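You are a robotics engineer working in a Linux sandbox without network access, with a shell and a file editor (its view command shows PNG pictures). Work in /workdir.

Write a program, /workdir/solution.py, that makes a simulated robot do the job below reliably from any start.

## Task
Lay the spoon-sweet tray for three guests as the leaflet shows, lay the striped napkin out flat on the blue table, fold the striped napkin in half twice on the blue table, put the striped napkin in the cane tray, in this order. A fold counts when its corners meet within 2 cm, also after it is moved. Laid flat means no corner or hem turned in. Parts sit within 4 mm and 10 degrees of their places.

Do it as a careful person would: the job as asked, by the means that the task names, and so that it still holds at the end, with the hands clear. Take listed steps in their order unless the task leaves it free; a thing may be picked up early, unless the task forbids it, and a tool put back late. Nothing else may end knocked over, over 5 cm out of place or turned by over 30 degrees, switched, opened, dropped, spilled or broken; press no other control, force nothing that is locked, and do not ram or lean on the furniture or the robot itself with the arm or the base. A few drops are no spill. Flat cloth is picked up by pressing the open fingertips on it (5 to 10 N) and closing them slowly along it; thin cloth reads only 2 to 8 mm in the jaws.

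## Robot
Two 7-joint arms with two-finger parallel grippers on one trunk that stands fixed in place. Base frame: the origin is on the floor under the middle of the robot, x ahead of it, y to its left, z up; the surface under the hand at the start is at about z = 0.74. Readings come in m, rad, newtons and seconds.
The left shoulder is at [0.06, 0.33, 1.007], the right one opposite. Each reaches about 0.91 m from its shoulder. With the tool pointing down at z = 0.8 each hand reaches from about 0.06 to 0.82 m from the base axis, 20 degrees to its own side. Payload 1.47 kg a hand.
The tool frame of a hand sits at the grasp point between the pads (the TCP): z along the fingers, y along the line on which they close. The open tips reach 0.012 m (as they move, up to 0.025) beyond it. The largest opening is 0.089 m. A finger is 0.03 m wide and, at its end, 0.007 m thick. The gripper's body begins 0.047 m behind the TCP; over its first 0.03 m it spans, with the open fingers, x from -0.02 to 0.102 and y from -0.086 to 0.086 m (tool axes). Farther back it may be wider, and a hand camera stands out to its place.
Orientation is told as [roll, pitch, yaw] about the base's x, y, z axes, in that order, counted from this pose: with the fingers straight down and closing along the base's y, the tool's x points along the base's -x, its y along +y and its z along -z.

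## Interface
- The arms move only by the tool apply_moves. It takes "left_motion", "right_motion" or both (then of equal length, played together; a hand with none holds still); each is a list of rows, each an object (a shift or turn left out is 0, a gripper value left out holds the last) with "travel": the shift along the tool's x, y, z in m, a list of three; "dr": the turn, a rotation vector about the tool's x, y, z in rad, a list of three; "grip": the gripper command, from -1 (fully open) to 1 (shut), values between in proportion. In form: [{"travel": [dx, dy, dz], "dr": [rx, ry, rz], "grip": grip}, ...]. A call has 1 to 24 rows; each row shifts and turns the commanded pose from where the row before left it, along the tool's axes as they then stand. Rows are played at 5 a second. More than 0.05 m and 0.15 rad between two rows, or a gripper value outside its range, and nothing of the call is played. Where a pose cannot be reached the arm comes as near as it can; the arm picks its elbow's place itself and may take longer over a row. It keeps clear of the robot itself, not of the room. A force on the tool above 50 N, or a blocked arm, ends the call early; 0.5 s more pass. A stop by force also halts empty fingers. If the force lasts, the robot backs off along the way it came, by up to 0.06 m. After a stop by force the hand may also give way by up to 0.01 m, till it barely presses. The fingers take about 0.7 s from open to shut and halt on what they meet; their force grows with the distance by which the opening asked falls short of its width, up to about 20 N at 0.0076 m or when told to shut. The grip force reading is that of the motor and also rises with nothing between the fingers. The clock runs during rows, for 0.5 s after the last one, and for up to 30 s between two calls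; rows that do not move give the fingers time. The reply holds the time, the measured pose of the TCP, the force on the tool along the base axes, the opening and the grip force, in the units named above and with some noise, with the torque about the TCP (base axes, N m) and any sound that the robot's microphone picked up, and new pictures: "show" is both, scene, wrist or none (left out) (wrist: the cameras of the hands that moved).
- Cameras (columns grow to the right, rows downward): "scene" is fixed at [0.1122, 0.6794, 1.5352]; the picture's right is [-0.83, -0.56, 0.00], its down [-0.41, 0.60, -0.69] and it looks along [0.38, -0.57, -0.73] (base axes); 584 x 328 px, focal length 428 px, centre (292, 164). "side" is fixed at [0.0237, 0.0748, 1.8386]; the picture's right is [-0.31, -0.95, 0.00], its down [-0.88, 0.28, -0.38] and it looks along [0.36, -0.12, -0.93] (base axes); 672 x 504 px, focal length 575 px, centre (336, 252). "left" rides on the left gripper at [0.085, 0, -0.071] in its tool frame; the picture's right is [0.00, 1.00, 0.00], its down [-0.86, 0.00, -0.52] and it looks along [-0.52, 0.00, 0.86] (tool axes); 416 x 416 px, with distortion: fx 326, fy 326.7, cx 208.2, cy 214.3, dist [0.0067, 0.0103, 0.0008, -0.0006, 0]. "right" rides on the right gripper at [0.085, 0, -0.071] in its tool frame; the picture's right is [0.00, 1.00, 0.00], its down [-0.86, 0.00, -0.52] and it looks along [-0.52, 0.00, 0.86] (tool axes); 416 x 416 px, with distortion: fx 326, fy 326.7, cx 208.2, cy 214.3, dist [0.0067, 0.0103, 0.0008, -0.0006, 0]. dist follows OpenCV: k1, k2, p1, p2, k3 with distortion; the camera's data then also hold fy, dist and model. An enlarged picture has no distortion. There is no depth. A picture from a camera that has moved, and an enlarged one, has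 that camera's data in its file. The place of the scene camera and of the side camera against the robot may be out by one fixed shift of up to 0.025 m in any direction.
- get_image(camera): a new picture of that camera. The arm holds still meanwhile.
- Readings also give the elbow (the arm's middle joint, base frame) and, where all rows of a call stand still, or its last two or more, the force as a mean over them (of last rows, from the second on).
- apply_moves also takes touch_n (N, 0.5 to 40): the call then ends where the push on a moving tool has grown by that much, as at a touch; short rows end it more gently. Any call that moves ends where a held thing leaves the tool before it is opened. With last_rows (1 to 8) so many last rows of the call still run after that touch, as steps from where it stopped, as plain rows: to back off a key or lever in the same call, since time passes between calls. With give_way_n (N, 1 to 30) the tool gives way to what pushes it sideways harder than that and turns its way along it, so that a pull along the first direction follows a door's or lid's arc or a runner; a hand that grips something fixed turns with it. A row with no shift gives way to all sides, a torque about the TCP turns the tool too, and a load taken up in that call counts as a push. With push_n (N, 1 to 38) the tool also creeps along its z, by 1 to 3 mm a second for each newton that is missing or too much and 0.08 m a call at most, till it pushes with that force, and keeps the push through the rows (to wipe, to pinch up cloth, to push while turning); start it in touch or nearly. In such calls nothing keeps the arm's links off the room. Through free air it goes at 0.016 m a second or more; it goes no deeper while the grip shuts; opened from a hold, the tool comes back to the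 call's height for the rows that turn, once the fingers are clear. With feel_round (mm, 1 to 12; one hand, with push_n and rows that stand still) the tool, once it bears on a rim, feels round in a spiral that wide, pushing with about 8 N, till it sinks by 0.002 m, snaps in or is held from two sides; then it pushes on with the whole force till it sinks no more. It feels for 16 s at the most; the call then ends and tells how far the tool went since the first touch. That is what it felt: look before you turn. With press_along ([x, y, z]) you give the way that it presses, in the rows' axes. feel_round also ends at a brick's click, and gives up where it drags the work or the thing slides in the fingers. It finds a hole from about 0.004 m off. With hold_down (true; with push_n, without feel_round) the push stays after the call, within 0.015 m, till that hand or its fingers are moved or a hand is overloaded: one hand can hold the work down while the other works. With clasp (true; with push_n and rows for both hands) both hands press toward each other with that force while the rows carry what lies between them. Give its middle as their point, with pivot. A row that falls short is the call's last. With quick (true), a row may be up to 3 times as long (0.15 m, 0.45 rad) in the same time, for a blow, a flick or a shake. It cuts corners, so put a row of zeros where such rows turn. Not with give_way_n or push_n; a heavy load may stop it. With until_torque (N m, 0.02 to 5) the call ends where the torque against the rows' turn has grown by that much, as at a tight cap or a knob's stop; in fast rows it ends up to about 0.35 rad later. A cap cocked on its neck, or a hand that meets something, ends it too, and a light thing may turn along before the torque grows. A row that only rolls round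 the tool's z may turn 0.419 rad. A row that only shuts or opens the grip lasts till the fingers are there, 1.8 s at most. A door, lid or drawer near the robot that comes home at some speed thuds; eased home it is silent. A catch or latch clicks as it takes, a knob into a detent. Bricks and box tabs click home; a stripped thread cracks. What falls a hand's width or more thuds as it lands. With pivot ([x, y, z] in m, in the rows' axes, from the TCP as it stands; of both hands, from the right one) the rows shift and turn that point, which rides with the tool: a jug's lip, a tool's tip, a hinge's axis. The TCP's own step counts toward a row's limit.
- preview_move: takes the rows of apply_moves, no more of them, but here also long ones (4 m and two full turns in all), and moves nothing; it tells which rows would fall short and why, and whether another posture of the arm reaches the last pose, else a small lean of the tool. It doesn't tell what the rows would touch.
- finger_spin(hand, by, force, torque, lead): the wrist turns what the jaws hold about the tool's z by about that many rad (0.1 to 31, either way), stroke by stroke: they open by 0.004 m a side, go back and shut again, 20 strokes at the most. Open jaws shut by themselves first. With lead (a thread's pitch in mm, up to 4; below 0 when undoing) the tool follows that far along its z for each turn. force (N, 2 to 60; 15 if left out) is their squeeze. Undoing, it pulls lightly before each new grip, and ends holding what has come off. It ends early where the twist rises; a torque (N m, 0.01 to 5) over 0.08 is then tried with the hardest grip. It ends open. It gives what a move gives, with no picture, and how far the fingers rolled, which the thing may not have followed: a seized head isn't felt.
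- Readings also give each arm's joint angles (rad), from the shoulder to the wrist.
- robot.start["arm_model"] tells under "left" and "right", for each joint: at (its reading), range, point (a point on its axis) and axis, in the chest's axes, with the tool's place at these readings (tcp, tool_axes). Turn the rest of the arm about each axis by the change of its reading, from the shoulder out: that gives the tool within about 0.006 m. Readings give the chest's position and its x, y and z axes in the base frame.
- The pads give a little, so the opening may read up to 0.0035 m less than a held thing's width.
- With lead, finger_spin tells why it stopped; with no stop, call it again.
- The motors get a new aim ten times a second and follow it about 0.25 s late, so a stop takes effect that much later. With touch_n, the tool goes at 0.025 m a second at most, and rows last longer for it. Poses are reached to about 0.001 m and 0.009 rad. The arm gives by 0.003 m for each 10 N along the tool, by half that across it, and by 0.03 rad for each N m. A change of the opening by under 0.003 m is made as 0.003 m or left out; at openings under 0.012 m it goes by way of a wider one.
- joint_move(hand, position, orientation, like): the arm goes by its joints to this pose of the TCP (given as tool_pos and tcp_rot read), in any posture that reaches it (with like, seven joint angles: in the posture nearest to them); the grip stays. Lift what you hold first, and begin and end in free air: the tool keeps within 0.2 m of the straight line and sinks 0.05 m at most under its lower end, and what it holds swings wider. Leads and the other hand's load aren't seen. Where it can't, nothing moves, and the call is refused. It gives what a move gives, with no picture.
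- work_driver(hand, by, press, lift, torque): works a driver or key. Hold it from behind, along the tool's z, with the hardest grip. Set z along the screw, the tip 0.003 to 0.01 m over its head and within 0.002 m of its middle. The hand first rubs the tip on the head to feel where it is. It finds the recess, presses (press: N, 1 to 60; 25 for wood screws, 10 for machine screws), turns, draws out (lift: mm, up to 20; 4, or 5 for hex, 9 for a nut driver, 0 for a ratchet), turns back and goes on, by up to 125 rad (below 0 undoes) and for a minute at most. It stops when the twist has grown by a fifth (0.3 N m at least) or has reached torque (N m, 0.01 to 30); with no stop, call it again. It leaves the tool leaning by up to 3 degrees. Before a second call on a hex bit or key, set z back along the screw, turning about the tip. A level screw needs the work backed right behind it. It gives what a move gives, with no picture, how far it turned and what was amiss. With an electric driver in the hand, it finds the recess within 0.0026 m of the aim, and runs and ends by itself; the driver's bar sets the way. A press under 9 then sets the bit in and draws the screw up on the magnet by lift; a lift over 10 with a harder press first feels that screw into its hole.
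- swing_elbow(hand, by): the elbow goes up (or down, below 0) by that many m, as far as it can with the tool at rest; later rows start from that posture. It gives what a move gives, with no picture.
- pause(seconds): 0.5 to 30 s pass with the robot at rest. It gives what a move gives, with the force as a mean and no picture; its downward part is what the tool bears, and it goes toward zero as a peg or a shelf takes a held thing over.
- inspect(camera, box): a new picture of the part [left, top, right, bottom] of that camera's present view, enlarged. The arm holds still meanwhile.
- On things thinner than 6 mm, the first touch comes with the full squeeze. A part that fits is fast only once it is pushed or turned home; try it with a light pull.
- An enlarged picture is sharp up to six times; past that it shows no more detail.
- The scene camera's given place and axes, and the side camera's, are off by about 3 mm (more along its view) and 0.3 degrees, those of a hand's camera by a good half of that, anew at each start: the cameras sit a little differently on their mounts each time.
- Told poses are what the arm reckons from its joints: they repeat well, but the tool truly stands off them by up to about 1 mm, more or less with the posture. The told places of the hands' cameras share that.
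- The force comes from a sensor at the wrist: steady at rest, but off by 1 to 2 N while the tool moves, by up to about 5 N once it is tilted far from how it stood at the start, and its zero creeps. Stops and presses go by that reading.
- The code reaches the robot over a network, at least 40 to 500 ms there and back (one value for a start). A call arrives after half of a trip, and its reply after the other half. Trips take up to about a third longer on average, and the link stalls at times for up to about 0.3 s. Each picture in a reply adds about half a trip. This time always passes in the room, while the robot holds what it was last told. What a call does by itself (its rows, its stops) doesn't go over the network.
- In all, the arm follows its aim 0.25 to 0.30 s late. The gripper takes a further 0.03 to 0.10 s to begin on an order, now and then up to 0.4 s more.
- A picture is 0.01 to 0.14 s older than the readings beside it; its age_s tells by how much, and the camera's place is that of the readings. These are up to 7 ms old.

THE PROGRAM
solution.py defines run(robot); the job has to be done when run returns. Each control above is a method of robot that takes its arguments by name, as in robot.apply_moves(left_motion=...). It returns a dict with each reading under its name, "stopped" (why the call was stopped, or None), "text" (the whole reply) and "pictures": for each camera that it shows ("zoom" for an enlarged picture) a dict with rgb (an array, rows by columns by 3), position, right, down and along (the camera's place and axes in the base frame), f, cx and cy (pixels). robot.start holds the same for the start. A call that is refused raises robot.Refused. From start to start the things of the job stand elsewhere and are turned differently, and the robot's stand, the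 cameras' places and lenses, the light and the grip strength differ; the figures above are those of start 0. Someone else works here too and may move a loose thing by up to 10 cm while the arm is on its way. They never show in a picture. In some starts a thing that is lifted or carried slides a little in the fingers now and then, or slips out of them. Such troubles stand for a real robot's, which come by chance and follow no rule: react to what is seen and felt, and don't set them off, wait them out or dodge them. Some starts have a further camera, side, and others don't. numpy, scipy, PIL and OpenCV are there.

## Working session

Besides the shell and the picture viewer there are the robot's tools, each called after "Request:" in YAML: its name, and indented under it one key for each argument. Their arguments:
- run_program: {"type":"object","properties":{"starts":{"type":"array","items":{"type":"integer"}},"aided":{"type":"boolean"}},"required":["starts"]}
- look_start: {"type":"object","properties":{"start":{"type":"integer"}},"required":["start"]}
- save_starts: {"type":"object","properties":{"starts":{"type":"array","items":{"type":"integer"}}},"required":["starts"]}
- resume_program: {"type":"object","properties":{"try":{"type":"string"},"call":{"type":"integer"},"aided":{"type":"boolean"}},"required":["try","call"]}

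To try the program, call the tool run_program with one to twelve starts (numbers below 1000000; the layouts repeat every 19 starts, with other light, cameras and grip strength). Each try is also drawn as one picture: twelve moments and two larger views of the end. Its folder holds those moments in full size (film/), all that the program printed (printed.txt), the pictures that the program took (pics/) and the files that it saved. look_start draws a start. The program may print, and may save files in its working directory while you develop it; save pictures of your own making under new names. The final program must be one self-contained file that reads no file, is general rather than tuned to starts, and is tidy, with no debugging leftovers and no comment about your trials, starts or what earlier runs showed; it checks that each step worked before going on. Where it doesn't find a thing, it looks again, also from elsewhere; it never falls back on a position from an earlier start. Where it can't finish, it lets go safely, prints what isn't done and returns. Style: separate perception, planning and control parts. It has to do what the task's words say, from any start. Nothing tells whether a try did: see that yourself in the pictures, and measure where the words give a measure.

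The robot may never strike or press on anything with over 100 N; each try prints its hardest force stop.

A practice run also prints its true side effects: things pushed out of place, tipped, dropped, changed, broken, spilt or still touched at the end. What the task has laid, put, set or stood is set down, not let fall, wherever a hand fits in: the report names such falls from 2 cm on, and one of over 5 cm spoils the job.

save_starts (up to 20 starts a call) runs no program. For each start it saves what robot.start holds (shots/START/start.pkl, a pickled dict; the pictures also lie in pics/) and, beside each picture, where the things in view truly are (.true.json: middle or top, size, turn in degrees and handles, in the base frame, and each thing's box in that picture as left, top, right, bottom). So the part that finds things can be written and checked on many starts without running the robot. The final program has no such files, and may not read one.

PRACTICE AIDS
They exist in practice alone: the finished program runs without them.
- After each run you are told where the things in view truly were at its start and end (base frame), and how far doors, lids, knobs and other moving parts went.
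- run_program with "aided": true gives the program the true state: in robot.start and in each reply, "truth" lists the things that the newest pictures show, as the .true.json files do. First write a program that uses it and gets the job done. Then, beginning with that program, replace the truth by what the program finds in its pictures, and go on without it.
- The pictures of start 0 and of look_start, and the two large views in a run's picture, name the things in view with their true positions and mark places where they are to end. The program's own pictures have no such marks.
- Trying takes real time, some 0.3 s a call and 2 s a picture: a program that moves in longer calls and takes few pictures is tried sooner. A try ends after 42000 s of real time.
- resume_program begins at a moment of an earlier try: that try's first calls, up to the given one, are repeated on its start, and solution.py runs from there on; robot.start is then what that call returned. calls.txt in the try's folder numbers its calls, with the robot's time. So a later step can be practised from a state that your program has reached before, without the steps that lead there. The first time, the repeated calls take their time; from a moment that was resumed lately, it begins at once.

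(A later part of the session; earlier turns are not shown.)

```bash
cd /workdir/dev; cat p2_perception.py
```

```text
# ======================================================================================
# Perception
# ======================================================================================

BRIGHTNESS = np.array([1.0, 1.0, 1.0]) / 3
WARMTH = np.array([1.0, 0.0, -1.0])
TABLE_TINT = np.array([-0.27, 0.0, 0.03])


class View:
    """A hand camera's picture in log colours, with the table's colour as zero.
    `tint` stands in for that colour where the picture shows too little of the table."""

    def __init__(self, picture, hand, tool, opening, mount, tint=TABLE_TINT):
        self.picture, self.hand, self.tool = picture, hand, tool
        self.remount(mount)
        rgb = np.log(picture["rgb"].astype(np.float32) + 8)
        self.clear = np.ones(rgb.shape[:2], np.uint8)
        for side in (-1, 1):
            self.hide(tool.p + finger_corners(opening, side) @ tool.R.T)
        teal = rgb[..., 1] - rgb[..., 0]
        blue = (teal > 0.08) & (rgb[..., 2] - rgb[..., 0] > -0.08) & (self.clear > 0)
        if blue.sum() > 2000:
            table = np.median(rgb[blue & (teal > np.percentile(teal[blue], 75) - 0.08)], 0)
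        else:
            table = np.median(rgb[..., 1]) + tint
        self.colour, self.tint = (rgb - table).astype(np.float32), table - table[1]

    def remount(self, mount):
        """Corrects the told camera place by a shift and a turn in the camera's own axes."""
        told = np.array([self.picture[axis] for axis in ("right", "down", "along")]).T
        self.eye = np.array(self.picture["position"]) + told @ mount[:3]
        self.axes = told @ rotation(mount[3:])

    def project(self, points):
        """Pixel columns and rows of points; far outside the picture for points behind the camera."""
        p = self.picture
        local = (np.asarray(points, float) - self.eye) @ self.axes
        depth = np.maximum(local[..., 2], 1e-3)
        x, y = local[..., 0] / depth, local[..., 1] / depth
        k1, k2, p1, p2, _ = p.get("dist", np.zeros(5))
        r2 = np.minimum(x * x + y * y, 1.5)
        gain = 1 + k1 * r2 + k2 * r2 * r2
        x, y = x * gain + 2 * p1 * x * y + p2 * (r2 + 2 * x * x), y * gain + p1 * (r2 + 2 * y * y) + 2 * p2 * x * y
        uv = np.stack([p["cx"] + p["f"] * x, p["cy"] + p.get("fy", p["f"]) * y], -1) - 0.5
        return np.where(local[..., 2:] > 1e-3, np.clip(uv, -5000, 5000), -5000)

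    def hide(self, corners):
        """Marks the part of the picture that a body with these corners covers."""
        corners = corners[(corners - self.eye) @ self.axes[:, 2] > 0.01]
        if len(corners) > 2:
            cv2.fillConvexPoly(self.clear, cv2.convexHull(self.project(corners).round().astype(np.int32)), 0)

    def without(self, things):
        """The same view with all that these things cover hidden."""
        view = copy.copy(self)
        view.clear = self.clear.copy()
        for thing in things:
            view.hide(thing.corners(0.002))
        return view

    def sees(self, points):
        """The share of these points that is in sight."""
        return self.sample(np.reshape(points, (1, -1, 3)))[1].mean()

    def sample(self, points):
        """Colours at a two-dimensional array of points, and where they are in sight."""
        uv = self.project(points).astype(np.float32)
        colour = cv2.remap(self.colour, uv, None, cv2.INTER_LINEAR, borderMode=cv2.BORDER_REPLICATE)
        return colour, cv2.remap(self.clear, uv, None, cv2.INTER_NEAREST) > 0


def finger_corners(opening, side):
    tip = tip_length(opening)
    return np.array([[x, side * (opening / 2 + y), tip - z] for x in (-0.017, 0.017)
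                     for y, z in ((-0.001, -0.002), (0.009, -0.002), (-0.001, 0.045), (0.03, 0.045))])


@dataclass
class Edge:
    """A level edge of a thing, in the thing's frame. `contrast` weighs the colours so that they rise outward.
    An edge that tops a `wall` is sharp only where that wall faces away from the camera."""
    points: np.ndarray
    normals: np.ndarray
    contrast: np.ndarray
    height: float
    wall: bool = False


def rings(circles, contrast, height, count=32):
    normals = heading(np.arange(count) * 2 * np.pi / count).T
    return Edge(np.vstack([np.array([x, y]) + r * normals for x, y, r in circles]),
                np.tile(normals, (len(circles), 1)), np.array(contrast), height)


def frames(centres, half, contrast, height, spacing, wall=False):
    points, normals = [], []
    for centre, axis, side in itertools.product(centres, (0, 1), (-1, 1)):
        normal = side * np.eye(2)[axis]
        count = max(2, round(2 * half[1 - axis] / spacing))
        for along in np.linspace(-1, 1, count + 2)[1:-1] * half[1 - axis]:
            points.append(np.array(centre) + normal * half[axis] + np.eye(2)[1 - axis] * along)
            normals.append(normal)
    return Edge(np.array(points), np.array(normals), np.array(contrast), height, wall)


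@dataclass
class Kind:
    """What one kind of thing looks like, and the room it takes: a box with rounded corners."""
    name: str
    half: tuple
    radius: float
    height: float
    warmth: tuple = (0.0, 0.0)
    least_match: float = 0.5
    period: float = 0.0
    edges: list = field(default_factory=list)


@dataclass(eq=False)
class Thing:
    kind: Kind
    xy: np.ndarray
    yaw: float = 0.0
    lift: float = 0.0
    score: float = 0.0

    def outward(self, points):
        """Points of the thing's frame in the base frame."""
        return self.xy + np.asarray(points) @ turn2(self.yaw).T

    def inward(self, points):
        return (np.asarray(points)[..., :2] - self.xy) @ turn2(self.yaw)

    def gap(self, points):
        """Level distance of points from the thing; below zero inside it."""
        over = np.abs(self.inward(points)) - self.kind.half
        return np.linalg.norm(np.maximum(over, 0), axis=-1) + np.minimum(over.max(-1), 0) - self.kind.radius

    def corners(self, margin=0.0):
        around = heading(np.arange(0.5, 12) * np.pi / 6).T
        outline = self.outward(np.sign(around) * self.kind.half + around * (self.kind.radius + margin))
        return np.vstack([lifted(outline, self.lift + h) for h in (0.0, self.kind.height + margin)])


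CORK_TOP, POCKET_FLOOR, RACK_TOP = 0.016, 0.008, 0.042
POCKETS = {"jar": [(0.1, 0.0359)],
           "glass": [(x, 0.0359) for x in (0.025, -0.04, -0.105)],
           "dish": [(x, -0.0341) for x in (0.025, -0.04, -0.105)]}
POCKET_RADIUS = {"jar": 0.0258, "glass": 0.0211, "dish": 0.0191}
SLOTS = [(-0.024, 0.0), (0.0, 0.0), (0.024, 0.0)]
RACK_AT = np.array([0.0991, -0.0357])
LIGHTER, COOLER = np.array([0.5, 0.5, 0.0]), np.array([-0.7, 0.0, 0.7])

TRAY = Kind("serving tray", (0.145, 0.075), 0.0, 0.022, (0.5, 3.0), 0.3, 2 * np.pi,
            [rings([(*xy, POCKET_RADIUS[name]) for name in POCKETS for xy in POCKETS[name]], LIGHTER, CORK_TOP, count=20),
             frames([(0, 0)], (0.1446, 0.0747), (-0.4, 0.0, 1.0), 0.0208, 0.008, wall=True),
             frames([RACK_AT], (0.0357, 0.0107), (0.0, -1.0, 0.15), RACK_TOP - 0.0004, 0.004),
             frames(RACK_AT + SLOTS, (0.0051, 0.0025), LIGHTER, RACK_TOP, 0.003)])
JAR = Kind("jar", (0, 0), 0.0245, 0.068, (0.7, 3.0), 0.3, 0.0, [rings([(0, 0, 0.0225)], (-0.9, 0.0, 0.1), 0.0675)])
GLASS = Kind("glass", (0, 0), 0.024, 0.075, (-0.25, 0.4), 0.2, 0.0,
             [rings([(0, 0, 0.0218)], -LIGHTER, 0.075), rings([(0, 0, 0.0239)], LIGHTER, 0.075)])
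DISH = Kind("dish", (0, 0), 0.029, 0.032, (0.22, 0.95), 0.4, 0.0, [rings([(0, 0, 0.0263)], (-0.9, -0.3, 0.5), 0.0313)])
BLOCK = Kind("fork block", (0.042, 0.022), 0.0, 0.034, (0.6, 3.0), 0.35, np.pi,
             [frames([(0, 0)], (0.042, 0.022), COOLER, 0.0074, 0.003)])
BASKET = Kind("cane tray", (0.095, 0.095), 0.0, 0.022, (0.35, 3.0), 0.5, np.pi / 2,
              [frames([(0, 0)], (0.095, 0.095), COOLER, 0.022, 0.008, wall=True)])
LEAFLET = Kind("leaflet", (0.1, 0.21), 0.0, 0.0, (0.25, 3.0), 0.25, 2 * np.pi,
               [Edge(np.array([(-0.1, y) for y in np.linspace(-0.205, 0.205, 60)]), np.tile((-1.0, 0.0), (60, 1)),
                     np.array([-0.2, -0.4, -0.4]), 0.002)])
RACK = Kind("rack", (0.036, 0.0105), 0.0, RACK_TOP, period=np.pi,
            edges=[frames([(0, 0)], (0.0357, 0.0107), (0.0, -1.0, 0.15), RACK_TOP - 0.0004, 0.004),
                   frames(SLOTS, (0.0051, 0.0025), LIGHTER, RACK_TOP, 0.003)])
POCKET = {name: Kind("pocket", (0, 0), radius, CORK_TOP, edges=[rings([(0, 0, radius)], LIGHTER, CORK_TOP)])
          for name, radius in POCKET_RADIUS.items()}
FORK = Kind("fork", (0.0, 0.004), 0.0055, 0.104)
FORK_FOOT_IN_BLOCK, FORK_FOOT_IN_RACK = 0.008, 0.016
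PART_COUNTS = ((JAR, 1), (DISH, 3), (GLASS, 3))


class Grid:
    """Square cells over a part of the table; rows run along x."""

    def __init__(self, low, high, cell):
        self.low, self.cell = np.array(low, float), cell
        self.shape = tuple(np.ceil((np.array(high) - low) / cell).astype(int))
        self.xy = self.low + np.moveaxis(np.indices(self.shape), 0, -1) * cell

    @staticmethod
    def around(xy, reach, cell):
        return Grid(np.array(xy) - reach, np.array(xy) + reach, cell)

    def read(self, layer, points):
        index = np.clip(np.round((np.asarray(points)[..., :2] - self.low) / self.cell).astype(int), 0, np.array(self.shape) - 1)
        return layer[index[..., 0], index[..., 1]]


def edge_field(views, grid, edge):
    """The direction of an edge's colour step at each cell, as the mean over the views that see the cell."""
    total, count = np.zeros(grid.shape + (2,), np.float32), np.zeros(grid.shape, np.float32)
    for view in views:
        colour, seen = view.sample(lifted(grid.xy, edge.height))
        shade = (colour @ edge.contrast).astype(np.float32)
        step = np.stack([cv2.Sobel(shade, -1, 0, 1), cv2.Sobel(shade, -1, 1, 0)], -1) / 4
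        seen = cv2.erode(seen.astype(np.uint8), None)
        total += step * (seen / np.sqrt((step ** 2).sum(-1) + 0.12 ** 2))[..., None]
        count += seen
    return total / np.maximum(count, 1)[..., None]


def colour_field(views, grid, height, test):
    """At each cell, the share of the views seeing it in which its colour passes a test."""
    total, count = np.zeros(grid.shape, np.float32), np.zeros(grid.shape, np.float32)
    for view in views:
        colour, seen = view.sample(lifted(grid.xy, height))
        total += seen * test(colour)
        count += seen
    return total / np.maximum(count, 1)


def gather(layer, offsets, weights, cell):
    """At each cell, the weighted mean of a layer at these offsets from it."""
    cells = np.round(offsets / cell).astype(int)
    middle = np.abs(cells).max()
    kernel = np.zeros((2 * middle + 1,) * 2, np.float32)
    np.add.at(kernel, tuple(cells.T + middle), weights / len(cells))
    return cv2.filter2D(layer, -1, kernel, borderType=cv2.BORDER_CONSTANT)


def find(views, kind, grid, table, count=1, yaws=None, taken=()):
    """The places on the table, best first, where a kind's edges and colour match and no `taken` thing stands."""
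    edges = kind.edges[:2]
    if yaws is None:
        yaws = np.arange(0, max(kind.period, 1e-6), 1.5 * grid.cell / (np.hypot(*kind.half) + kind.radius))
    fields = [edge_field(views, grid, edge) for edge in edges]
    top = colour_field(views, grid, kind.height, lambda c: (c @ WARMTH > kind.warmth[0]) & (c @ WARMTH < kind.warmth[1]))
    spots = np.mgrid[-1:1:7j, -1:1:7j].reshape(2, -1).T * (0.7 * np.array(kind.half) + 0.55 * kind.radius)
    best, best_yaw = np.zeros(grid.shape), np.zeros(grid.shape)
    for yaw in yaws:
        turn = turn2(yaw)
        score = sum(gather(steps[..., axis], edge.points @ turn.T, edge.normals @ turn[axis], grid.cell)
                    for edge, steps in zip(edges, fields) for axis in (0, 1)) / len(edges)
        score *= gather(top, spots @ turn.T, 1.0, grid.cell)
        best_yaw[score > best] = yaw
        best = np.maximum(best, score)
    if table:
        best[table.gap(grid.xy) > 0.005] = 0
    found = []
    while len(found) < count:
        for thing in (*taken, *found[-1:]):
            best[thing.gap(grid.xy) < 0.7 * (min(kind.half) + kind.radius)] = 0
        cell = np.unravel_index(best.argmax(), grid.shape)
        if best[cell] < kind.least_match:
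            break
        found.append(fit(views, Thing(kind, grid.xy[cell], best_yaw[cell])))
        found[-1].match = best[cell]
    return found


def sight_edges(view, thing, reach):
    """Looks for the thing's edges within reach of where they should be.
    Gives the model's points, normals and heights, the rays on which they were found, and how many are in sight."""
    offsets = np.linspace(-reach, reach, 33)
    pixel = dist(view.eye, lifted(thing.xy, thing.lift + thing.kind.height)) / view.picture["f"]
    blur = max(0.6 * pixel / (offsets[1] - offsets[0]), 0.7)
    columns, in_sight = [], 0
    for edge in thing.kind.edges:
        points, normals = thing.outward(edge.points), edge.normals @ turn2(thing.yaw).T
        line = lifted(points[:, None] + offsets[:, None] * normals[:, None], thing.lift + edge.height)
        colour, seen = view.sample(line)
        seen = seen.all(1) & ~(edge.wall & (((view.eye[:2] - points) * normals).sum(1) > 0))
        step = ndimage.gaussian_filter1d(colour @ edge.contrast, blur, axis=1, order=1, mode="nearest")
        peak, rows = step.argmax(1), np.arange(len(points))
        good = seen & (peak > 0) & (peak < len(offsets) - 1) & (step[rows, peak] * blur > 0.015)
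        rays = (line[rows, peak] - view.eye) @ view.axes
        columns.append([a[good] for a in (edge.points, edge.normals, np.full(len(points), edge.height), rays)])
        in_sight += seen.sum()
    return [np.concatenate(parts) for parts in zip(*columns)], in_sight


def misfit(view, sighting, thing):
    """How far the sighted edges lie outside the thing's, in pixels."""
    points, normals, heights, rays = sighting
    rays = rays @ view.axes.T
    rays = rays * ((TABLE_Z + thing.lift + heights - view.eye[2]) / rays[:, 2])[:, None]
    off = ((thing.inward(view.eye + rays) - points) * normals).sum(1)
    return off * view.picture["f"] / np.linalg.norm(rays, axis=1)


FREE, UNTURNED = (20, 20, 2), (300, 300, 1000)
MOUNT_TRUST = (400, 400, 400, 200, 200, 200)


def fit(views, guess, reaches=(0.006, 0.003, 0.002), trust=FREE, mount=None):
    """Moves a thing onto its edges in the views; its score is the share of the edge points in sight that agree.
    `trust` weighs the guess's x, y and yaw. With `mount`, the camera's correction is fitted too, in place."""
    def placed(x):
        return Thing(guess.kind, guess.xy + x[:2], guess.yaw + x[2] * (guess.kind.period > 0), guess.lift)

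    def residuals(x):
        if mount is not None:
            mount[:] = x[3:]
            for view in views:
                view.remount(mount)
        return np.concatenate([misfit(view, s, placed(x)) for view, (s, _) in zip(views, sightings)] + [x * prior])

    x = np.concatenate([np.zeros(3), [] if mount is None else mount])
    prior = np.array(trust + MOUNT_TRUST)[:len(x)]
    for reach in reaches:
        sightings = [sight_edges(view, placed(x), reach) for view in views]
        x = optimize.least_squares(residuals, x, loss="cauchy", f_scale=max(0.6, 200 * reach), x_scale=1 / prior).x
    thing = placed(x)
    agreeing = (np.abs(residuals(x)[:-len(x)]) < 1.5).sum()
    thing.score = agreeing / max(sum(n for _, n in sightings), min(40, 0.4 * sum(len(e.points) for e in guess.kind.edges)))
    return thing


def box_round(points):
    """The smallest rectangle round points of the table."""
    centre, size, angle = cv2.minAreaRect(points.astype(np.float32))
    return Thing(Kind("box", np.array(size) / 2, 0.0, 0.0), np.array(centre), np.radians(angle))


def is_table(colour):
    return (np.abs(colour @ WARMTH) < 0.22) & (np.abs(colour @ [-0.5, 1.0, -0.5]) < 0.12)


def find_table(views, grid):
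    """The table top, as the box around the largest patch of its colour."""
    blue = ndimage.binary_opening(colour_field(views, grid, 0.0, is_table) > 0.7, iterations=3)
    labels, _ = ndimage.label(blue)
    return box_round(grid.xy[labels == np.argmax(np.bincount(labels[blue]))])


class Scene:
    """What is known about the things on the table."""
    AREA, BACK = ((0.12, -0.74), (1.0, 0.82)), ((0.55, -0.45), (1.2, 0.6))

    def __init__(self):
        self.table = self.tray = self.block = self.basket = self.leaflet = self.napkin = None
        self.loose, self.seated = [], []
        self.forks_in_block, self.forks_in_rack = list(SLOTS), []

    def seat(self, kind, place):
        return Thing(kind, self.tray.outward(place), self.tray.yaw, POCKET_FLOOR)

    def rack(self):
        return Thing(RACK, self.tray.outward(RACK_AT), self.tray.yaw)

    def block_fork(self, slot):
        return Thing(FORK, self.block.outward(slot), self.block.yaw, FORK_FOOT_IN_BLOCK)

    def rack_fork(self, slot):
        return Thing(FORK, self.tray.outward(RACK_AT + slot), self.tray.yaw, FORK_FOOT_IN_RACK)

    def standing(self):
        """The things that stand on the table itself."""
        return [thing for thing in (self.tray, self.basket, self.leaflet, self.block, *self.loose) if thing]

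    def upright(self):
        """The parts that can hide something of the tray or the fork block."""
        return (self.loose + [self.seat(*seat) for seat in self.seated]
                + [self.block_fork(slot) for slot in self.forks_in_block if self.block]
                + [self.rack_fork(slot) for slot in self.forks_in_rack])

    def solids(self):
        """All that a hand has to keep clear of."""
        solids = self.upright() + [thing for thing in (self.tray, self.block, self.basket) if thing]
        if self.tray:
            solids.append(self.rack())
        if self.leaflet:
            solids += [Thing(Kind("leaflet", (0.1 - 0.015 * step, 0.215), 0.0, 0.046 * (step + 1)),
                             self.leaflet.outward((0.015 * step, 0)), self.leaflet.yaw) for step in range(6)]
        return solids

    def survey(self, views):
        """Finds all things anew in views from high up. Tells whether nothing is missing."""
        def best(kind, cell, count=1, yaws=None):
            return find(views, kind, Grid(*self.AREA, cell), self.table, count, yaws, self.standing())

        self.table = find_table(views, Grid(*self.AREA, 0.004))
        known, self.loose = (self.tray, self.basket, self.leaflet, self.block), []
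        self.tray = self.block = self.basket = self.leaflet = None
        near = None if known[0] is None else known[0].yaw + np.arange(-1, 1, 0.03)
        self.tray = (best(TRAY, 0.003, yaws=near) or known[:1])[0]
        self.basket = (best(BASKET, 0.003) or known[1:2])[0]
        self.leaflet = (find(views, LEAFLET, Grid(*self.BACK, 0.004), None, 1, np.arange(-0.8, 0.8, 0.025), self.standing())
                        or known[2:3])[0]
        near = None if known[3] is None else known[3].yaw + np.arange(-1.5, 1.5, 0.06)
        self.block = (best(BLOCK, 0.002, yaws=near) or known[3:])[0]
        for kind, count in PART_COUNTS:
            self.loose += best(kind, 0.0015, count - sum(seat[0] is kind for seat in self.seated))
        cloth = Cloth(views, Grid(*self.AREA, 0.002), self)
        self.napkin = cloth.centre if cloth.found else self.napkin
        return all((self.tray, self.basket, self.block, cloth.found)) and len(self.loose) + len(self.seated) == 7

    def refresh(self, view, thing, held=(), least_shift=0.0):
        """Brings a thing up to date from a close view, also if it was moved. Tells whether it was found.
        From a view that is too poor for fine work, shifts under `least_shift` are not believed."""
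        views = [view.without([other for other in (*self.upright(), *held) if other is not thing])]
        found = fit(views, thing, (0.009, 0.004, 0.002))
        if found.score < 0.7:
            yaws = thing.yaw + np.arange(-0.8, 0.8, 0.03) if thing.kind.period else None
            grid = Grid.around(thing.xy, 0.15 + np.hypot(*thing.kind.half), 0.003 if thing.kind.half[0] > 0.05 else 0.0015)
            others = [other for other in self.standing() if other is not thing]
            found = max([found, *find(views, thing.kind, grid, self.table, 1, yaws, others)], key=lambda t: t.score)
        note('   refresh', thing.kind.name, found.xy, found.xy - thing.xy, found.yaw - thing.yaw, found.score)
        if found.score >= 0.5 and dist(found.xy, thing.xy) >= least_shift:
            thing.xy, thing.yaw = found.xy, found.yaw
        return found.score >= 0.5

    def align_tray(self, view, landmark, held):
        """Shifts the tray by what a view shows of one of its pockets or its rack. Tells whether that was seen."""
        found = fit([view.without([*self.upright(), held])], landmark, (0.006, 0.003, 0.0015), UNTURNED)
        note('   align', (found.xy - landmark.xy) * 1000, found.score)
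        if found.score >= 0.65:
            self.tray.xy = self.tray.xy + found.xy - landmark.xy
        return found.score >= 0.65
```

```bash
cd /workdir/dev; cat p3_planning.py; cat debug.py; cat build.py; cat cl.py; cat t10.py
```

```text
# ======================================================================================
# Planning
# ======================================================================================

PARKED = {"left": Pose([0.25, 0.62, 1.10], 4.1), "right": Pose([0.25, -0.62, 1.10], 2.2)}
SURVEY_SPOTS = {"left": [(0.38, 0.32), (0.38, 0.08), (0.62, 0.08), (0.84, 0.14), (0.62, 0.32), (0.62, 0.55), (0.38, 0.55)],
                "right": [(0.38, -0.45), (0.62, -0.45), (0.62, -0.18), (0.38, -0.18)]}
TILTS = (0.0, -0.2, 0.2, -0.4, 0.4, -0.55)
TILT_COST = 5.0


@dataclass
class Grip:
    """How a kind is held: its width, the room left on each side before and after, and how high the fingertips are."""
    width: float
    room_before: float
    room_after: float
    tips_at: float

    def opening(self, room):
        return self.width + 2 * room

    def holds(self, opening):
        return abs(opening - self.width + 0.0015) < 0.004


GRIPS = {"jar": Grip(0.049, 0.008, 0.004, 0.032), "glass": Grip(0.0475, 0.008, 0.004, 0.047),
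         "dish": Grip(0.058, 0.007, 0.003, 0.018), "fork": Grip(0.0105, 0.01, 0.007, 0.072)}


def hand_points(opening):
    """Points on the outside of fingers, gripper, camera and wrist, in the tool's frame."""
    tip = tip_length(opening)
    points = [(x, side * min(opening / 2 + out, 0.086), tip - back) for side in (-1, 1) for x in (-0.015, 0, 0.015)
              for out, back in ((0, 0), (0.007, 0), (0.013, 0.01), (0.013, 0.025), (0.014, 0.04),
                                (0.022, 0.052), (0.034, 0.064), (0.048, 0.078))]
    points += [(x, y, -0.047) for x in (-0.022, 0, 0.022) for y in np.linspace(-0.05, 0.05, 5)]
    points += [(x, y, z) for x, z in ((-0.046, -0.07), (0.068, -0.06), (0.09, -0.052), (0.103, -0.075))
               for y in (-0.018, 0, 0.018)]
    points += [(*(0.055 * heading(angle)), z) for angle in np.arange(8) * np.pi / 4 for z in (-0.11, -0.17, -0.24)]
    return np.array(points)


def clearance(poses, body, solids):
    """For each pose, the least distance from points that ride with the tool to the solids."""
    points = np.array([pose.p + body @ pose.R.T for pose in poses])
    least = np.full(len(poses), 1.0)
    for solid in solids:
        if solid.gap(np.array([pose.xy for pose in poses])).min() > 0.2:
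            continue
        gap, over = solid.gap(points), points[..., 2] - TABLE_Z - solid.lift - solid.kind.height
        apart = np.hypot(np.maximum(gap, 0), np.maximum(over, 0)) + np.minimum(np.maximum(gap, over), 0)
        least = np.minimum(least, apart.min(1))
    return least


def apart_from(solids, thing):
    """The solids without the thing itself, what it stands on, and the forks in its row."""
    return [solid for solid in solids if solid.gap(thing.xy) > (0.05 if solid.kind is thing.kind is FORK else 0)]


def grasp_pose(thing, yaw, tilt):
    grip = GRIPS[thing.kind.name]
    rise = (tip_length(grip.width) if abs(tilt) < 0.3 or grip.tips_at < 0.02 else 0.018) * np.cos(tilt)
    rise += 0.015 * abs(np.sin(tilt)) * (grip.tips_at < 0.02)
    return Pose(lifted(thing.xy, thing.lift + grip.tips_at + rise), yaw, heading(yaw) * tilt)


def best_grasp(hand, thing, tilt, room, solids):
    """The cheapest way to have the open jaws around a thing, and its cost."""
    yaws = thing.yaw + np.arange(0, 2 * np.pi, np.pi if thing.kind is FORK else np.pi / 36)
    poses = [grasp_pose(thing, yaw, tilt) for yaw in yaws]
    reach = np.array([min(reach_margin(hand, pose), reach_margin(hand, pose.moved(up=0.11))) for pose in poses])
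    clear = clearance(poses, hand_points(GRIPS[thing.kind.name].opening(room)), apart_from(solids, thing))
    twist = np.array([abs(arm_posture(hand, pose)[2] - np.pi) for pose in poses])
    in_row = [solid.xy - thing.xy for solid in solids if solid.kind is thing.kind is FORK and dist(solid.xy, thing.xy) < 0.06]
    hidden = np.array([any(offset @ heading(yaw) < -0.01 for offset in in_row) for yaw in yaws])
    cost = (2e4 * np.maximum(0.015 - clear, 0) ** 2 + 50 * (clear < 0.001) + 40 * np.maximum(0.03 - reach, 0)
            + 1000 * (reach < 0) + 0.1 * twist + TILT_COST * abs(tilt) + 2 * hidden)
    return poses[cost.argmin()], cost.min()


@dataclass
class Transfer:
    hand: str
    tilt: float
    pick: Pose
    place: Pose
    cost: float


def plan_transfer(part, goal, solids, hands=HANDS):
    """Chooses the hand, its tilt, and how it stands at a part and at the part's goal."""
    grip, plans = GRIPS[part.kind.name], []
    for tilt in TILTS:
        if plans and min(plan.cost for plan in plans) < 2 * TILT_COST * abs(tilt):
            continue
        for hand in hands:
            pick, pick_cost = best_grasp(hand, part, tilt, grip.room_before, solids)
            place, place_cost = best_grasp(hand, goal, tilt, grip.room_after, apart_from(solids, part))
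            plans.append(Transfer(hand, tilt, pick, place, pick_cost + place_cost + 0.3 * (hand == "right")))
    return min(plans, key=lambda plan: plan.cost)


def plan_route(hand, start, goal, body, solids, margin=0.02):
    """Poses that lead up, across and down, no higher than the things in between ask for."""
    goal = wound(hand, goal)
    count = int(max(dist(start.xy, goal.xy) / 0.02, abs(goal.yaw - start.yaw) / 0.2)) + 2
    line = [start.mix(goal, t) for t in np.linspace(0, 1, count)]
    nearest = min(0.26, *(dist(pose.xy, SHOULDER[hand][:2]) for pose in (start, goal)))
    for i, pose in enumerate(line):
        out = pose.xy - SHOULDER[hand][:2]
        line[i] = pose.moved(unit(out) * max(nearest - np.linalg.norm(out), 0))
    height = min(start.height, goal.height)
    while height < 0.36 and clearance([pose.at_height(height) for pose in line], body, solids).min() < margin:
        height += 0.01
    first, last = max(start.height, height), max(goal.height, height)
    across = [line[i].at_height(first + (last - first) * i / (count - 1)) for i in (*range(0, count - 1, 6), count - 1)]
    return across + [goal]


def survey_pose(hand, spot, slant):
    out = spot - SHOULDER[hand][:2]
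    return viewing_pose(lifted(spot, 0), 0.47, bearing(out) + np.pi, slant - 2 * max(np.linalg.norm(out) - 0.62, 0), 0.08)


def calibration_poses(hand, tray, solids):
    """Upright poses over the tray, at two heights and turned both ways."""
    out = tray.xy - SHOULDER[hand][:2]
    for radius, low in itertools.product(np.arange(np.clip(np.linalg.norm(out), 0.31, 0.68), 0.3, -0.01), (0.11, 0.15, 0.19)):
        spot = SHOULDER[hand][:2] + unit(out) * radius
        poses = [Pose(lifted(spot, low + rise), bearing(out) + turn * np.pi)
                 for turn, rise in ((0.5, 0.13), (0.5, 0.0), (1.0, 0.0), (1.5, 0.0), (1.5, 0.13))]
        if (min(reach_margin(hand, pose) for pose in poses) > 0.01
                and clearance(poses, hand_points(MAX_OPENING), solids).min() > 0.015):
            break
    return poses


# ---- debug wrapper (not in the final program)
import pickle as _pk, time as _time, builtins as _bi, traceback as _tb
_log = open('log.txt', 'w'); _T0 = _time.time()
def note(*a):
    if a and a[0] == 'HANG':
        if OPT.get('watch'):
            r = a[1]; A = Arms(r); A.readings = r.last; m = (A.pose('left').p + A.pose('right').p) / 2 - [0, 0, 0.14]; p = _SPY[0].start0
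            d = m - p['position']; u = p['cx'] + p['f'] * (d @ p['right']) / (d @ p['along']); v = p['cy'] + p['f'] * (d @ p['down']) / (d @ p['along'])
            try: r.inspect(camera='scene', box=[int(max(u - 85, 0)), int(max(v - 85, 0)), int(min(u + 85, 584)), int(min(v + 85, 328))]); note('SNAP hang', r.n)
            except Exception as e: note(e)
        return
    if a and a[0] == 'CLOTH':
        c = a[1]; t = [t for t in _SPY[0].truth or [] if t['name'] == 'striped napkin']; C = np.array(t[0]['own_corners']) if t else None
        return note('SNAP view', a[2], 'share %.2f' % c.share, 'box', np.round(2000 * np.sort(c.box().kind.half)).astype(int), 'd', round(1000 * c.flaw(SHAPES[0 if c.share > .7 else 1 if c.share > .4 else 2]).depth),
                    *(['T', t[0]['lies_open'], [round(dist(C[i], C[j]) * 1000) for i, j in ((0, 1), (1, 2), (2, 3), (3, 0), (0, 2), (1, 3))], 'z', np.round((C[:, 2] - .74) * 1000).astype(int)] if t else []))
    with np.printoptions(precision=4, suppress=True, linewidth=200):
        _bi.print(*[round(x, 4) if isinstance(x, float) else x for x in a], file=_log); _log.flush()
Pose.__repr__ = lambda s: 'P(%.4f %.4f h%.4f y%.2f l%.2f,%.2f)' % (s.p[0], s.p[1], s.p[2]-TABLE_Z, s.yaw, *s.lean)
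class Spy:
    def __init__(s, robot):
        s._r = robot; s.start = robot.start; s.Refused = robot.Refused; s.n = 0; s.last = robot.start; s.truth = robot.start.get('truth'); s.tag = ''; s.start0 = robot.start.get('pictures', {}).get('scene')
    def __getattr__(s, name):
        f = getattr(s._r, name)
        def call(**kw):
            rep = f(**kw); s.n += 1
            import sys
            fr = sys._getframe(1); chain = []
            while fr and len(chain) < 9: chain.append(fr.f_code.co_name); fr = fr.f_back
            chain = [c for c in chain if c not in ('play', 'follow', 'go', 'picture', 'run', '_run', '<module>', '_run_code', '_run_module_as_main','<listcomp>','<genexpr>')][:3]
            if 'time_s' in rep:
                s.last = rep; A = Arms(s); A.readings = rep
                hs = [h for h in HANDS if h + '_motion' in kw or kw.get('hand') == h] or (list(HANDS) if name == 'pause' else [])
                ex = [l[:30]+'..'+l[-80:] if 'reach' in l else l[:75] for l in rep['text'].split('\n') if not l.startswith(('time_s','left_','right_','chest','left joints','right joints','stops so'))]
                ex = ['touch' if 'force on the tool changed' in e else e for e in ex]
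                note('  #%d t%.0f/%.0f %s' % (s.n, rep['time_s'], _time.time()-_T0, '<'.join(chain)), *['%s %r F%s w%.4f g%.0f' % (h[0].upper(), A.pose(h), str(rep[h+'_ft_force']).replace(' ',''), rep[h+'_width'], rep[h+'_grip_force']) for h in hs], *ex)
            for k, p in rep.get('pictures', {}).items():
                s.truth = rep.get('truth')
                _pk.dump(dict(p, truth=rep.get('truth'), camera=kw.get('camera'), box=kw.get('box'), readings={a: b for a, b in s.last.items() if a.startswith(('left_', 'right_', 'time'))}, chain=chain), open('c%03d.pkl' % s.n, 'wb'))
                nap = [t for t in rep.get('truth') or [] if t['name'] == 'striped napkin']
                note('  #%d pic %s %s' % (s.n, kw.get('camera'), '<'.join(chain)), *([str(nap[0]['own_corners']).replace(' ',''), nap[0]['lies_open']] if nap and s.tag == 'cloth' else []))
            return rep
        return call
_refresh = Scene.refresh
def _spy_refresh(self, view, thing, held=(), **kw):
    masked = view.without([o for o in (*self.upright(), *held) if o is not thing]); before = (thing.xy, thing.yaw)
    r = _refresh(self, view, thing, held, **kw)
    n = _SPY[0].n; _pk.dump(dict(n=n, kind=thing.kind.name, before=before, after=(thing.xy, thing.yaw), lift=thing.lift, clear=np.packbits(masked.clear), eye=view.eye, axes=view.axes, ok=r), open('f%03d_%s.pk' % (n, thing.kind.name[-4:]), 'wb'))
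    return r
Scene.refresh = _spy_refresh
_align = Scene.align_tray
def _spy_align(self, view, landmark, held):
    masked = view.without([*self.upright(), held]); b = self.tray.xy; r = _align(self, view, landmark, held); n = _SPY[0].n
    _pk.dump(dict(n=n, kind=landmark.kind.name, radius=landmark.kind.radius, before=(landmark.xy, landmark.yaw), after=(landmark.xy + self.tray.xy - b, landmark.yaw), lift=0, clear=np.packbits(masked.clear), eye=view.eye, axes=view.axes, ok=r), open('f%03d_align.pk' % n, 'wb'))
    return r
Scene.align_tray = _spy_align
_SPY = []
_run = run
def run(robot):
    try:
        _SPY.append(Spy(robot)); return _run(_SPY[0])
    except Exception:
        note(_tb.format_exc()); raise

Tip.__repr__ = lambda s: 'Tip(%.3f %.3f t%.1f l%.2f)' % (*s.xy, s.turn, s.likeness)
Line.__repr__ = lambda s: 'Line(%.3f %.3f y%.2f s%.3f h%.3f t%.1f)' % (*s.middle, s.yaw, s.span, s.height, s.tilt)
def ticket():
    import os
    for i in range(100):
        try: os.close(os.open('/workdir/dev/tickets/%d' % i, os.O_CREAT | os.O_EXCL)); return i
        except FileExistsError: pass
def save(name, *things):
    _pk.dump(things, open(name, 'wb'))
import sys,glob,re
args=sys.argv[1:]
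src=''.join(open(f).read() for f in sorted(glob.glob('/workdir/dev/p[0-9]*.py'),key=lambda f:f.replace('_','0')))
if 'final' in args:
    src=re.sub(r'(?m)^\s*note\(.*\)\n','',src)
else:
    for a in args: src+='\n'+open(a).read()
    src+=open('/workdir/dev/debug.py').read()
open('/workdir/solution.py','w').write(src)
compile(src,'solution.py','exec')
# compact cloth log: cl.py 'run*'
import sys,glob,re
for d in sorted(glob.glob('/workdir/runs/'+sys.argv[1]),key=lambda s:int(s.split('start')[-1])):
    out=[]; on=False; opt={}
    for l in open(d+'/log.txt'):
        w=l.split()
        if l.startswith('TRAY DONE'): on=True
        if l.startswith('TROUBLE'): out.append('!'+l[8:50].strip())
        if not on: continue
        if l.startswith('OPT'): opt=dict(x.split('=') for x in w[1:])
        if l.startswith('SNAP view'):
            s=float(w[4]); m=re.search(r'box \[ ?(\d+) +(\d+)\] d (-?\d+)(?: T ([\d.]+) \[(.*?)\])?',l); D=sorted(map(int,m[5].split(','))) if m[5] else [0]*6
            x='d'+m[3] if s>0.85 else 'e%d[%s,%s]d%s'%(D[1],m[1],m[2],m[3]) if D[1]<50 and D[2]>220 else 'E%d[%s,%s]d%s'%(D[5],m[1],m[2],m[3]) if D[5]<90 else ''
            out.append('| #%s %d%s'%(w[2],round(s*100),x))
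        elif l.startswith('SMOOTH'): out.append('SM(%s/%s)'%(opt.get('brake'),opt.get('draw')))
        elif l.startswith('TUG'): out.append('HI' if re.search(r'h0\.3',l) else 'tug')
        elif l.startswith('FOLD'): out.append('FOLD(%s/%s)'%(opt.get('glide','')[2:],opt.get('run','')[2:]))
        elif l.startswith('STOW'): out.append('STOW')
        elif l.startswith('PINCH'):
            m=re.search(r'opening=([\d.]+), push=(\d+), cover=([\d.]+), inset=([\d.]+), turn=([\d.]+)',l)
            k={('0.038','6'):'',('0.038','3'):'L',('0.038','4'):'A',('0.05','10'):'F',('0.044','3'):'I',('0.044','7'):'',('0.06','8'):''}.get((m[1],m[2]),'%s/%s:'%(m[1][3:],m[2]))
            out.append(k+'/'.join(x[1:] for x in w[1:3] if x[0] in 'lr'))
        elif l.startswith('SETBACK'): out.append('x'+w[-2][:4]+w[-1][:4])
        elif l.startswith('ALL'): out.append('DONE')
        elif l.startswith('TRACE'): out.append('t:'+w[1])
        elif l.startswith('Traceback'): out.append('CRASH')
    print(d.split('start')[-1],' '.join(out)); print()
# top views of given pictures: t10.py cols size run:n,n ...
import sys; sys.path.insert(0,'/workdir/dev')
from t5 import *
cols,size=int(sys.argv[1]),int(sys.argv[2]); T=[]
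for a in sys.argv[3:]:
    pat,ns=a.split(':'); d=glob.glob(f'/workdir/runs/{pat}')[0]
    for n in ns.split(','):
        v=load(f'{d}/c{int(n):03d}.pkl'); t=[t for t in v.truth if t['name']=='striped napkin'][0]; C=np.array(t['own_corners'])
        W=0.18 if t["lies_open"]>0.36 else 0.115; g=Grid.around(t["centre"][:2],W,2*W/size)
        o=cv2.remap(v.picture['rgb'],v.project(lifted(g.xy,0.001)).astype(np.float32),None,cv2.INTER_CUBIC)[size-1::-1,size-1::-1].copy()
        for i,p in enumerate(C):
            q=size-1-(p[:2]-g.low)/g.cell; q=(int(round(q[1])),int(round(q[0]))); cv2.circle(o,q,2,(0,255,0),1); cv2.putText(o,'%d:%d'%(i,round((p[2]-.74)*1000)),(q[0]+4-34*(i>1),q[1]-3+15*(i%2)),0,0.36,(0,0,255),1)
        cv2.putText(o,'%s#%s T%.2f'%(d[-3:],n,t['lies_open']),(3,13),0,0.4,(255,255,255),1); T.append(o)
montage(T,cols)
```

View /workdir/start0/pics/000_side.png

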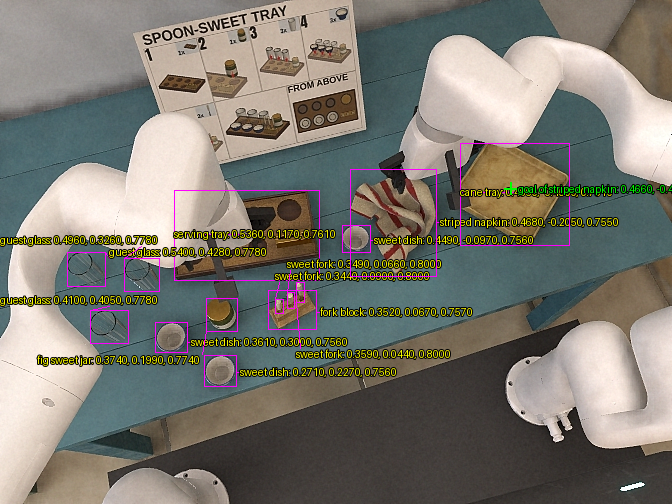

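```bash
cd /workdir/dev; cat t12.py; cat t5.py; cat lib.py; cat mock.py; cat ed.py
```

```text
# near-flat views: how far each true corner lies inside the outline (turned), cached masks
import sys; sys.path.insert(0,'/workdir/dev')
from t5 import *
def cloths(pat,least=0.0):
    for d in sorted(glob.glob('/workdir/runs/'+pat),key=lambda s:int(s.split('start')[-1])):
        S=None; act=''
        for l in open(d+'/log.txt'):
            if l.startswith(('SMOOTH','TUG','FOLD','STOW','EDGE','WIPE','FLIP')): act=l[:2]
            if l.startswith('SETBACK'): act='x'
            if not l.startswith('SNAP view') or float(l.split()[4])<least: continue
            n=int(l.split()[2]); v=load(f'{d}/c{n:03d}.pkl'); t=[t for t in v.truth if t['name']=='striped napkin']
            if not t: continue
            t=t[0]
            if not S:
                S=scene_of(d); S.loose=[]; S.seated=[(k,p) for k in (JAR,GLASS,DISH) for p in POCKETS[k.name]]; S.forks_in_block=[]; S.forks_in_rack=list(SLOTS)
                if S.leaflet and S.leaflet.xy[0]<0.65: S.leaflet=None
            for name,th in (('cane tray',S.basket),('serving tray',S.tray),('fork block',S.block)):
                for q in v.truth:
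                    if q['name']==name: th.xy=np.array((q.get('top') or q['centre'])[:2])
            if not any(q['name']=='cane tray' for q in v.truth): S.basket.xy=np.array([5.,5.])
            yield d,n,act,v,t,Cloth([v],Grid.around(t['centre'][:2],0.26,0.001),S)
if __name__=='__main__':
    last=None
    for d,n,act,v,t,c in cloths(sys.argv[1],0.86):
        if d!=last: print('\n'+d[-3:],end=' '); last=d
        C=np.array(t['own_corners']); I=c.grid.read(c.inside,C)*1000
        print('%s#%d:%s'%(act[:1],n,','.join('%d%s%d'%(i,'o' if C[i,2]>0.7435 else 'u',I[i]) for i in range(4) if I[i]>5.5) or '-'),end=' ')
# offline: Cloth on SNAP pictures: t5.py cols size run:names
import sys,re,time; sys.path.insert(0,'/workdir/dev')
from lib import *
def scene_of(d):
    f=d+'/scene.pk'; S=Scene()
    if os.path.exists(f): S.__dict__.update(pickle.load(open(f,'rb')))
    else:
        S.survey([load(p) for p in sorted(glob.glob(d+'/c*.pkl'))[:10]]); pickle.dump(S.__dict__,open(f,'wb'))
    return S
def draw(v,c,truth,label,size,marks=()):
    g=Grid.around(c.centre if c.found else c.grid.xy.mean((0,1)),0.19,0.19*2/size)
    o=cv2.remap(v.picture['rgb'],v.project(lifted(g.xy,0.001)).astype(np.float32),None,cv2.INTER_LINEAR)[size-1::-1,size-1::-1].copy()
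    def px(p): q=size-1-(np.array(p[:2])-g.low)/g.cell; return (int(round(q[1])),int(round(q[0])))
    if c.found:
        for t in c.tips(): cv2.line(o,px(t.xy),px(t.xy+0.012*t.outward),(255,255,255),1); cv2.putText(o,'%.1f %.2f'%(t.turn,t.likeness),px(t.xy+0.02*t.outward+[0,0.03]),0,0.36,(255,255,255),1)
        label+=' s%.2f%s'%(c.share,'' if c.whole else ' CUT')
    if truth:
        for i,p in enumerate(truth['own_corners']): cv2.circle(o,px(p),3,(255,255,0),1); cv2.putText(o,'%d'%i,px(np.add(p[:2],[-0.012,0])),0,0.36,(255,255,0),1)
        label+=' T%.2f'%truth['lies_open']
    for P in marks: cv2.polylines(o,[np.array([px(p) for p in P])],False,(0,255,0),1)
    cv2.putText(o,label,(3,13),0,0.4,(255,255,255),1)
    return o
if __name__=='__main__':
    cols,size=int(sys.argv[1]),int(sys.argv[2]); T=[]
    for a in sys.argv[3:]:
        pat,names=a.split(':')
        for d in sorted(glob.glob(f'/workdir/runs/{pat}'),key=lambda s:int(s.split('start')[-1])):
            S=scene_of(d); S.basket=None if 0 else S.basket
            for nm,n in [l.split()[1:3] for l in open(d+'/log.txt') if l.startswith('SNAP') and re.fullmatch(names,l.split()[1])]:
                v=load(f'{d}/c{int(n):03d}.pkl'); t=[t for t in v.truth if t['name']=='striped napkin'][0]
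                k=[t for t in v.truth if t['name']=='cane tray']
                if k: S.basket.xy=np.array((k[0].get('top') or k[0]['centre'])[:2])
                t0=time.time(); c=Cloth([v],Grid.around(t['centre'][:2],0.28,0.001),S); T.append(draw(v,c,t,d.split('start')[-1]+' '+nm,size)); t1=time.time()-t0
    print(t1); montage(T,cols)
import glob,pickle,sys,os
_src=''.join(open(f).read() for f in sorted(glob.glob('/workdir/dev/p[0-9]*.py'),key=lambda f:f.replace('_','0')))
def note(*a): print(*a)
exec(compile(_src,'src','exec'))
np.set_printoptions(precision=4,suppress=True,linewidth=200)
def load(f,mount=np.zeros(6)):
    p=pickle.load(open(f,'rb')); h=p['camera']
    class R: start=p['readings']
    A=Arms(R); v=View(p,h,A.pose(h),A.opening(h),mount); v.file=f; v.truth=p['truth']; return v
def views(d,mount=np.zeros(6)): return [load(f,mount) for f in sorted(glob.glob(f'/workdir/runs/{d}/c*.pkl'))]
def known(V,name):
    o={}
    for v in V:
        for t in v.truth or []:
            if t['name']==name and 'centre' in t: o[tuple(t['centre'])]=t
    return list(o.values())
def montage(T,cols,out='/workdir/v/a.png'):
    T=list(T)
    while len(T)%cols: T.append(T[0]*0)
    cv2.imwrite(out,np.vstack([np.hstack(T[i:i+cols]) for i in range(0,len(T),cols)])[...,::-1])
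def plane(v,o,a,b,ha,hb,res,step=0.01,grid=0.3):
    S,T=np.meshgrid(np.arange(-ha,ha,res),np.arange(hb,-hb,-res))
    uv=v.project(np.array(o)+S[...,None]*np.array(a)+T[...,None]*np.array(b)).astype(np.float32)
    im=cv2.remap(v.picture['rgb'],uv,None,cv2.INTER_CUBIC); ov=im.copy()
    for k in range(-40,41):
        u=int(round((k*step+ha)/res)); w=int(round((hb-k*step)/res)); col=(255,0,0) if k==0 else (255,255,0) if k%5==0 else (255,255,255)
        cv2.line(ov,(u,0),(u,5000),col,1); cv2.line(ov,(0,w),(5000,w),col,1)
    return cv2.addWeighted(im,1-grid,ov,grid,0)
def overlay(v,things,scale=1.0,label=''):
    im=v.picture['rgb'].copy(); im[v.clear==0]=(im[v.clear==0]*0.6+(0,0,60)).astype(np.uint8); im=cv2.resize(im,None,fx=scale,fy=scale,interpolation=cv2.INTER_CUBIC if scale>=1 else cv2.INTER_AREA)
    for t in things:
        (pts,nrm,h,rays),n=sight_edges(v,t,0.002); r=misfit(v,(pts,nrm,h,rays),t)
        for e in t.kind.edges:
            P=t.outward(e.points); N=e.normals@turn2(t.yaw).T; H=t.lift+e.height
            for u in v.project(lifted(P,H)): cv2.circle(im,tuple(((u+0.5)*scale).astype(int).tolist()),1,(255,0,0),-1)
        for u,a in zip(v.project(lifted(t.outward(pts),h+t.lift)),r): cv2.circle(im,tuple(((u+0.5)*scale).astype(int).tolist()),1,(0,255,0) if abs(a)<1.5 else (255,255,0),-1)
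    cv2.putText(im,v.file.split('/')[-1][:-4]+' '+label,(4,14),0,0.45,(255,255,0),1)
    return im
def refreshes(d,pat='*'):
    out=[]
    for f in sorted(glob.glob(f'/workdir/runs/{d}/f[0-9]*_{pat}.pk')):
        r=pickle.load(open(f,'rb')); v=load(f'/workdir/runs/{d}/c{r["n"]:03d}.pkl'); v.eye,v.axes=r['eye'],r['axes']
        m=copy.copy(v); m.clear=np.unpackbits(r['clear'])[:416*416].reshape(416,416); r['v'],r['m']=v,m; r['chain']=v.picture['chain']; out.append(r)
    return out
KINDS={k.name:k for k in (TRAY,JAR,GLASS,DISH,BLOCK,BASKET)}
# kinematic stand-in, only to catch exceptions
import sys; sys.path.insert(0,'/workdir/dev')
from t5 import *
import lib
class Mock:
    class Refused(Exception): pass
    def __init__(s,v):
        s.start=dict(v.picture['readings']); s.r=dict(s.start); s.v=v; s.n=0; s.floor=0.026; s.held=0.002; s.calls=[]
    def put(s,h,p,R):
        s.r[h+'_tool_pos']=list(p); s.r[h+'_tcp_rot']=list(Rotation.from_matrix(R@TOOL_DOWN).as_euler('xyz'))
        P=Pose.from_axes(p,R,0); j=list(s.r[h+'_joint angles']); j[6]=(arm_posture(h,P)[2]-np.pi)*SIDE[h]; j[2]=0; s.r[h+'_joint angles']=j
    def apply_moves(s,touch_n=None,**kw):
        s.n+=1; s.r=dict(s.r,stopped=None,text=''); L=set()
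        for h in HANDS:
            rows=kw.get(h+'_motion')
            if rows is None: continue
            assert 1<=len(rows)<=24; L.add(len(rows))
            p=np.array(s.r[h+'_tool_pos']); R=Rotation.from_euler('xyz',s.r[h+'_tcp_rot']).as_matrix()@TOOL_DOWN
            for r in rows:
                t=np.array(r.get('travel',[0,0,0])); d=np.array(r.get('dr',[0,0,0.])); assert np.linalg.norm(t)<=0.05 and np.linalg.norm(d)<=0.15 and abs(r.get('grip',0))<=1 and len(t)==3,r
                p=p+R@t; R=R@rotation(d)
                if 'grip' in r: s.r[h+'_width']=max((1-r['grip'])/2*MAX_OPENING,s.held); s.r[h+'_grip_force']=20*(r['grip']>0.95)
                if touch_n and p[2]-TABLE_Z<s.floor: p[2]=TABLE_Z+s.floor; s.r['stopped']='as was asked'; break
            s.put(h,p,R); s.calls.append((h,Pose.from_axes(p,R,0),reach_margin(h,Pose.from_axes(p,R,0))))
        assert len(L)==1
        return s.r
    def get_image(s,camera): return {'pictures':{camera:s.v.picture}}
    def pause(s,**k): return s.r
    swing_elbow=joint_move=pause
def setup(d,n):
    for l in open(d+'/log.txt'):
        if l.startswith('SITE'): x=[float(a) for a in re.findall(r'-?\d+\.\d*',l)]; site=Thing(NAPKIN,np.array(x[:2]),x[2])
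    v=load(f'{d}/c{n:03d}.pkl'); t=[t for t in v.truth if t['name']=='striped napkin'][0]
    S=scene_of(d); S.loose=[]; S.seated=[(k,p) for k in (JAR,GLASS,DISH) for p in POCKETS[k.name]]; S.forks_in_block=[]; S.forks_in_rack=list(SLOTS)
    S.basket.xy=S.basket.xy+plan_shift(S.basket,site,S.table,[q for q in S.solids() if q is not S.basket])
    B=Bench(Mock(v)); B.scene=S; F=NapkinFolder(B); F.site=site
    return F,Cloth([v],Grid.around(t['centre'][:2],0.28,0.001),S)
if __name__=='__main__':
    d='/workdir/runs/031_start160'
    F,c=setup(d,486); F.flatten(c)
    F,c=setup(d,347); F.flatten(c); F.flatten(c)
    for i in range(5): F.flatten(c)
    F,c=setup(d,401); F.fold(c,FOLD_STYLES[0])
    F,c=setup(d,416); F.fold(c,FOLD_STYLES[1]); print(F.arms.robot.n)
    F.find_basket=lambda: F.bench.look('right'); F.arms.robot.held=0.01; F.scene.refresh=lambda *a,**k: True
    try: F.stow(setup(d,431)[1])
    except Setback as e: print(e)
    F.fetch(Thing(NAPKIN,F.scene.basket.xy))
def sub(f,a,b,n=1):
    f='/workdir/dev/'+f; s=open(f).read(); assert s.count(a)>=1,(f,a); open(f,'w').write(s.replace(a,b) if n==0 else s.replace(a,b,n))
def cut(f,a,b,new):
    f='/workdir/dev/'+f; s=open(f).read(); i=s.index(a); j=s.index(b,i) if b else len(s); open(f,'w').write(s[:i]+new+s[j:])
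```

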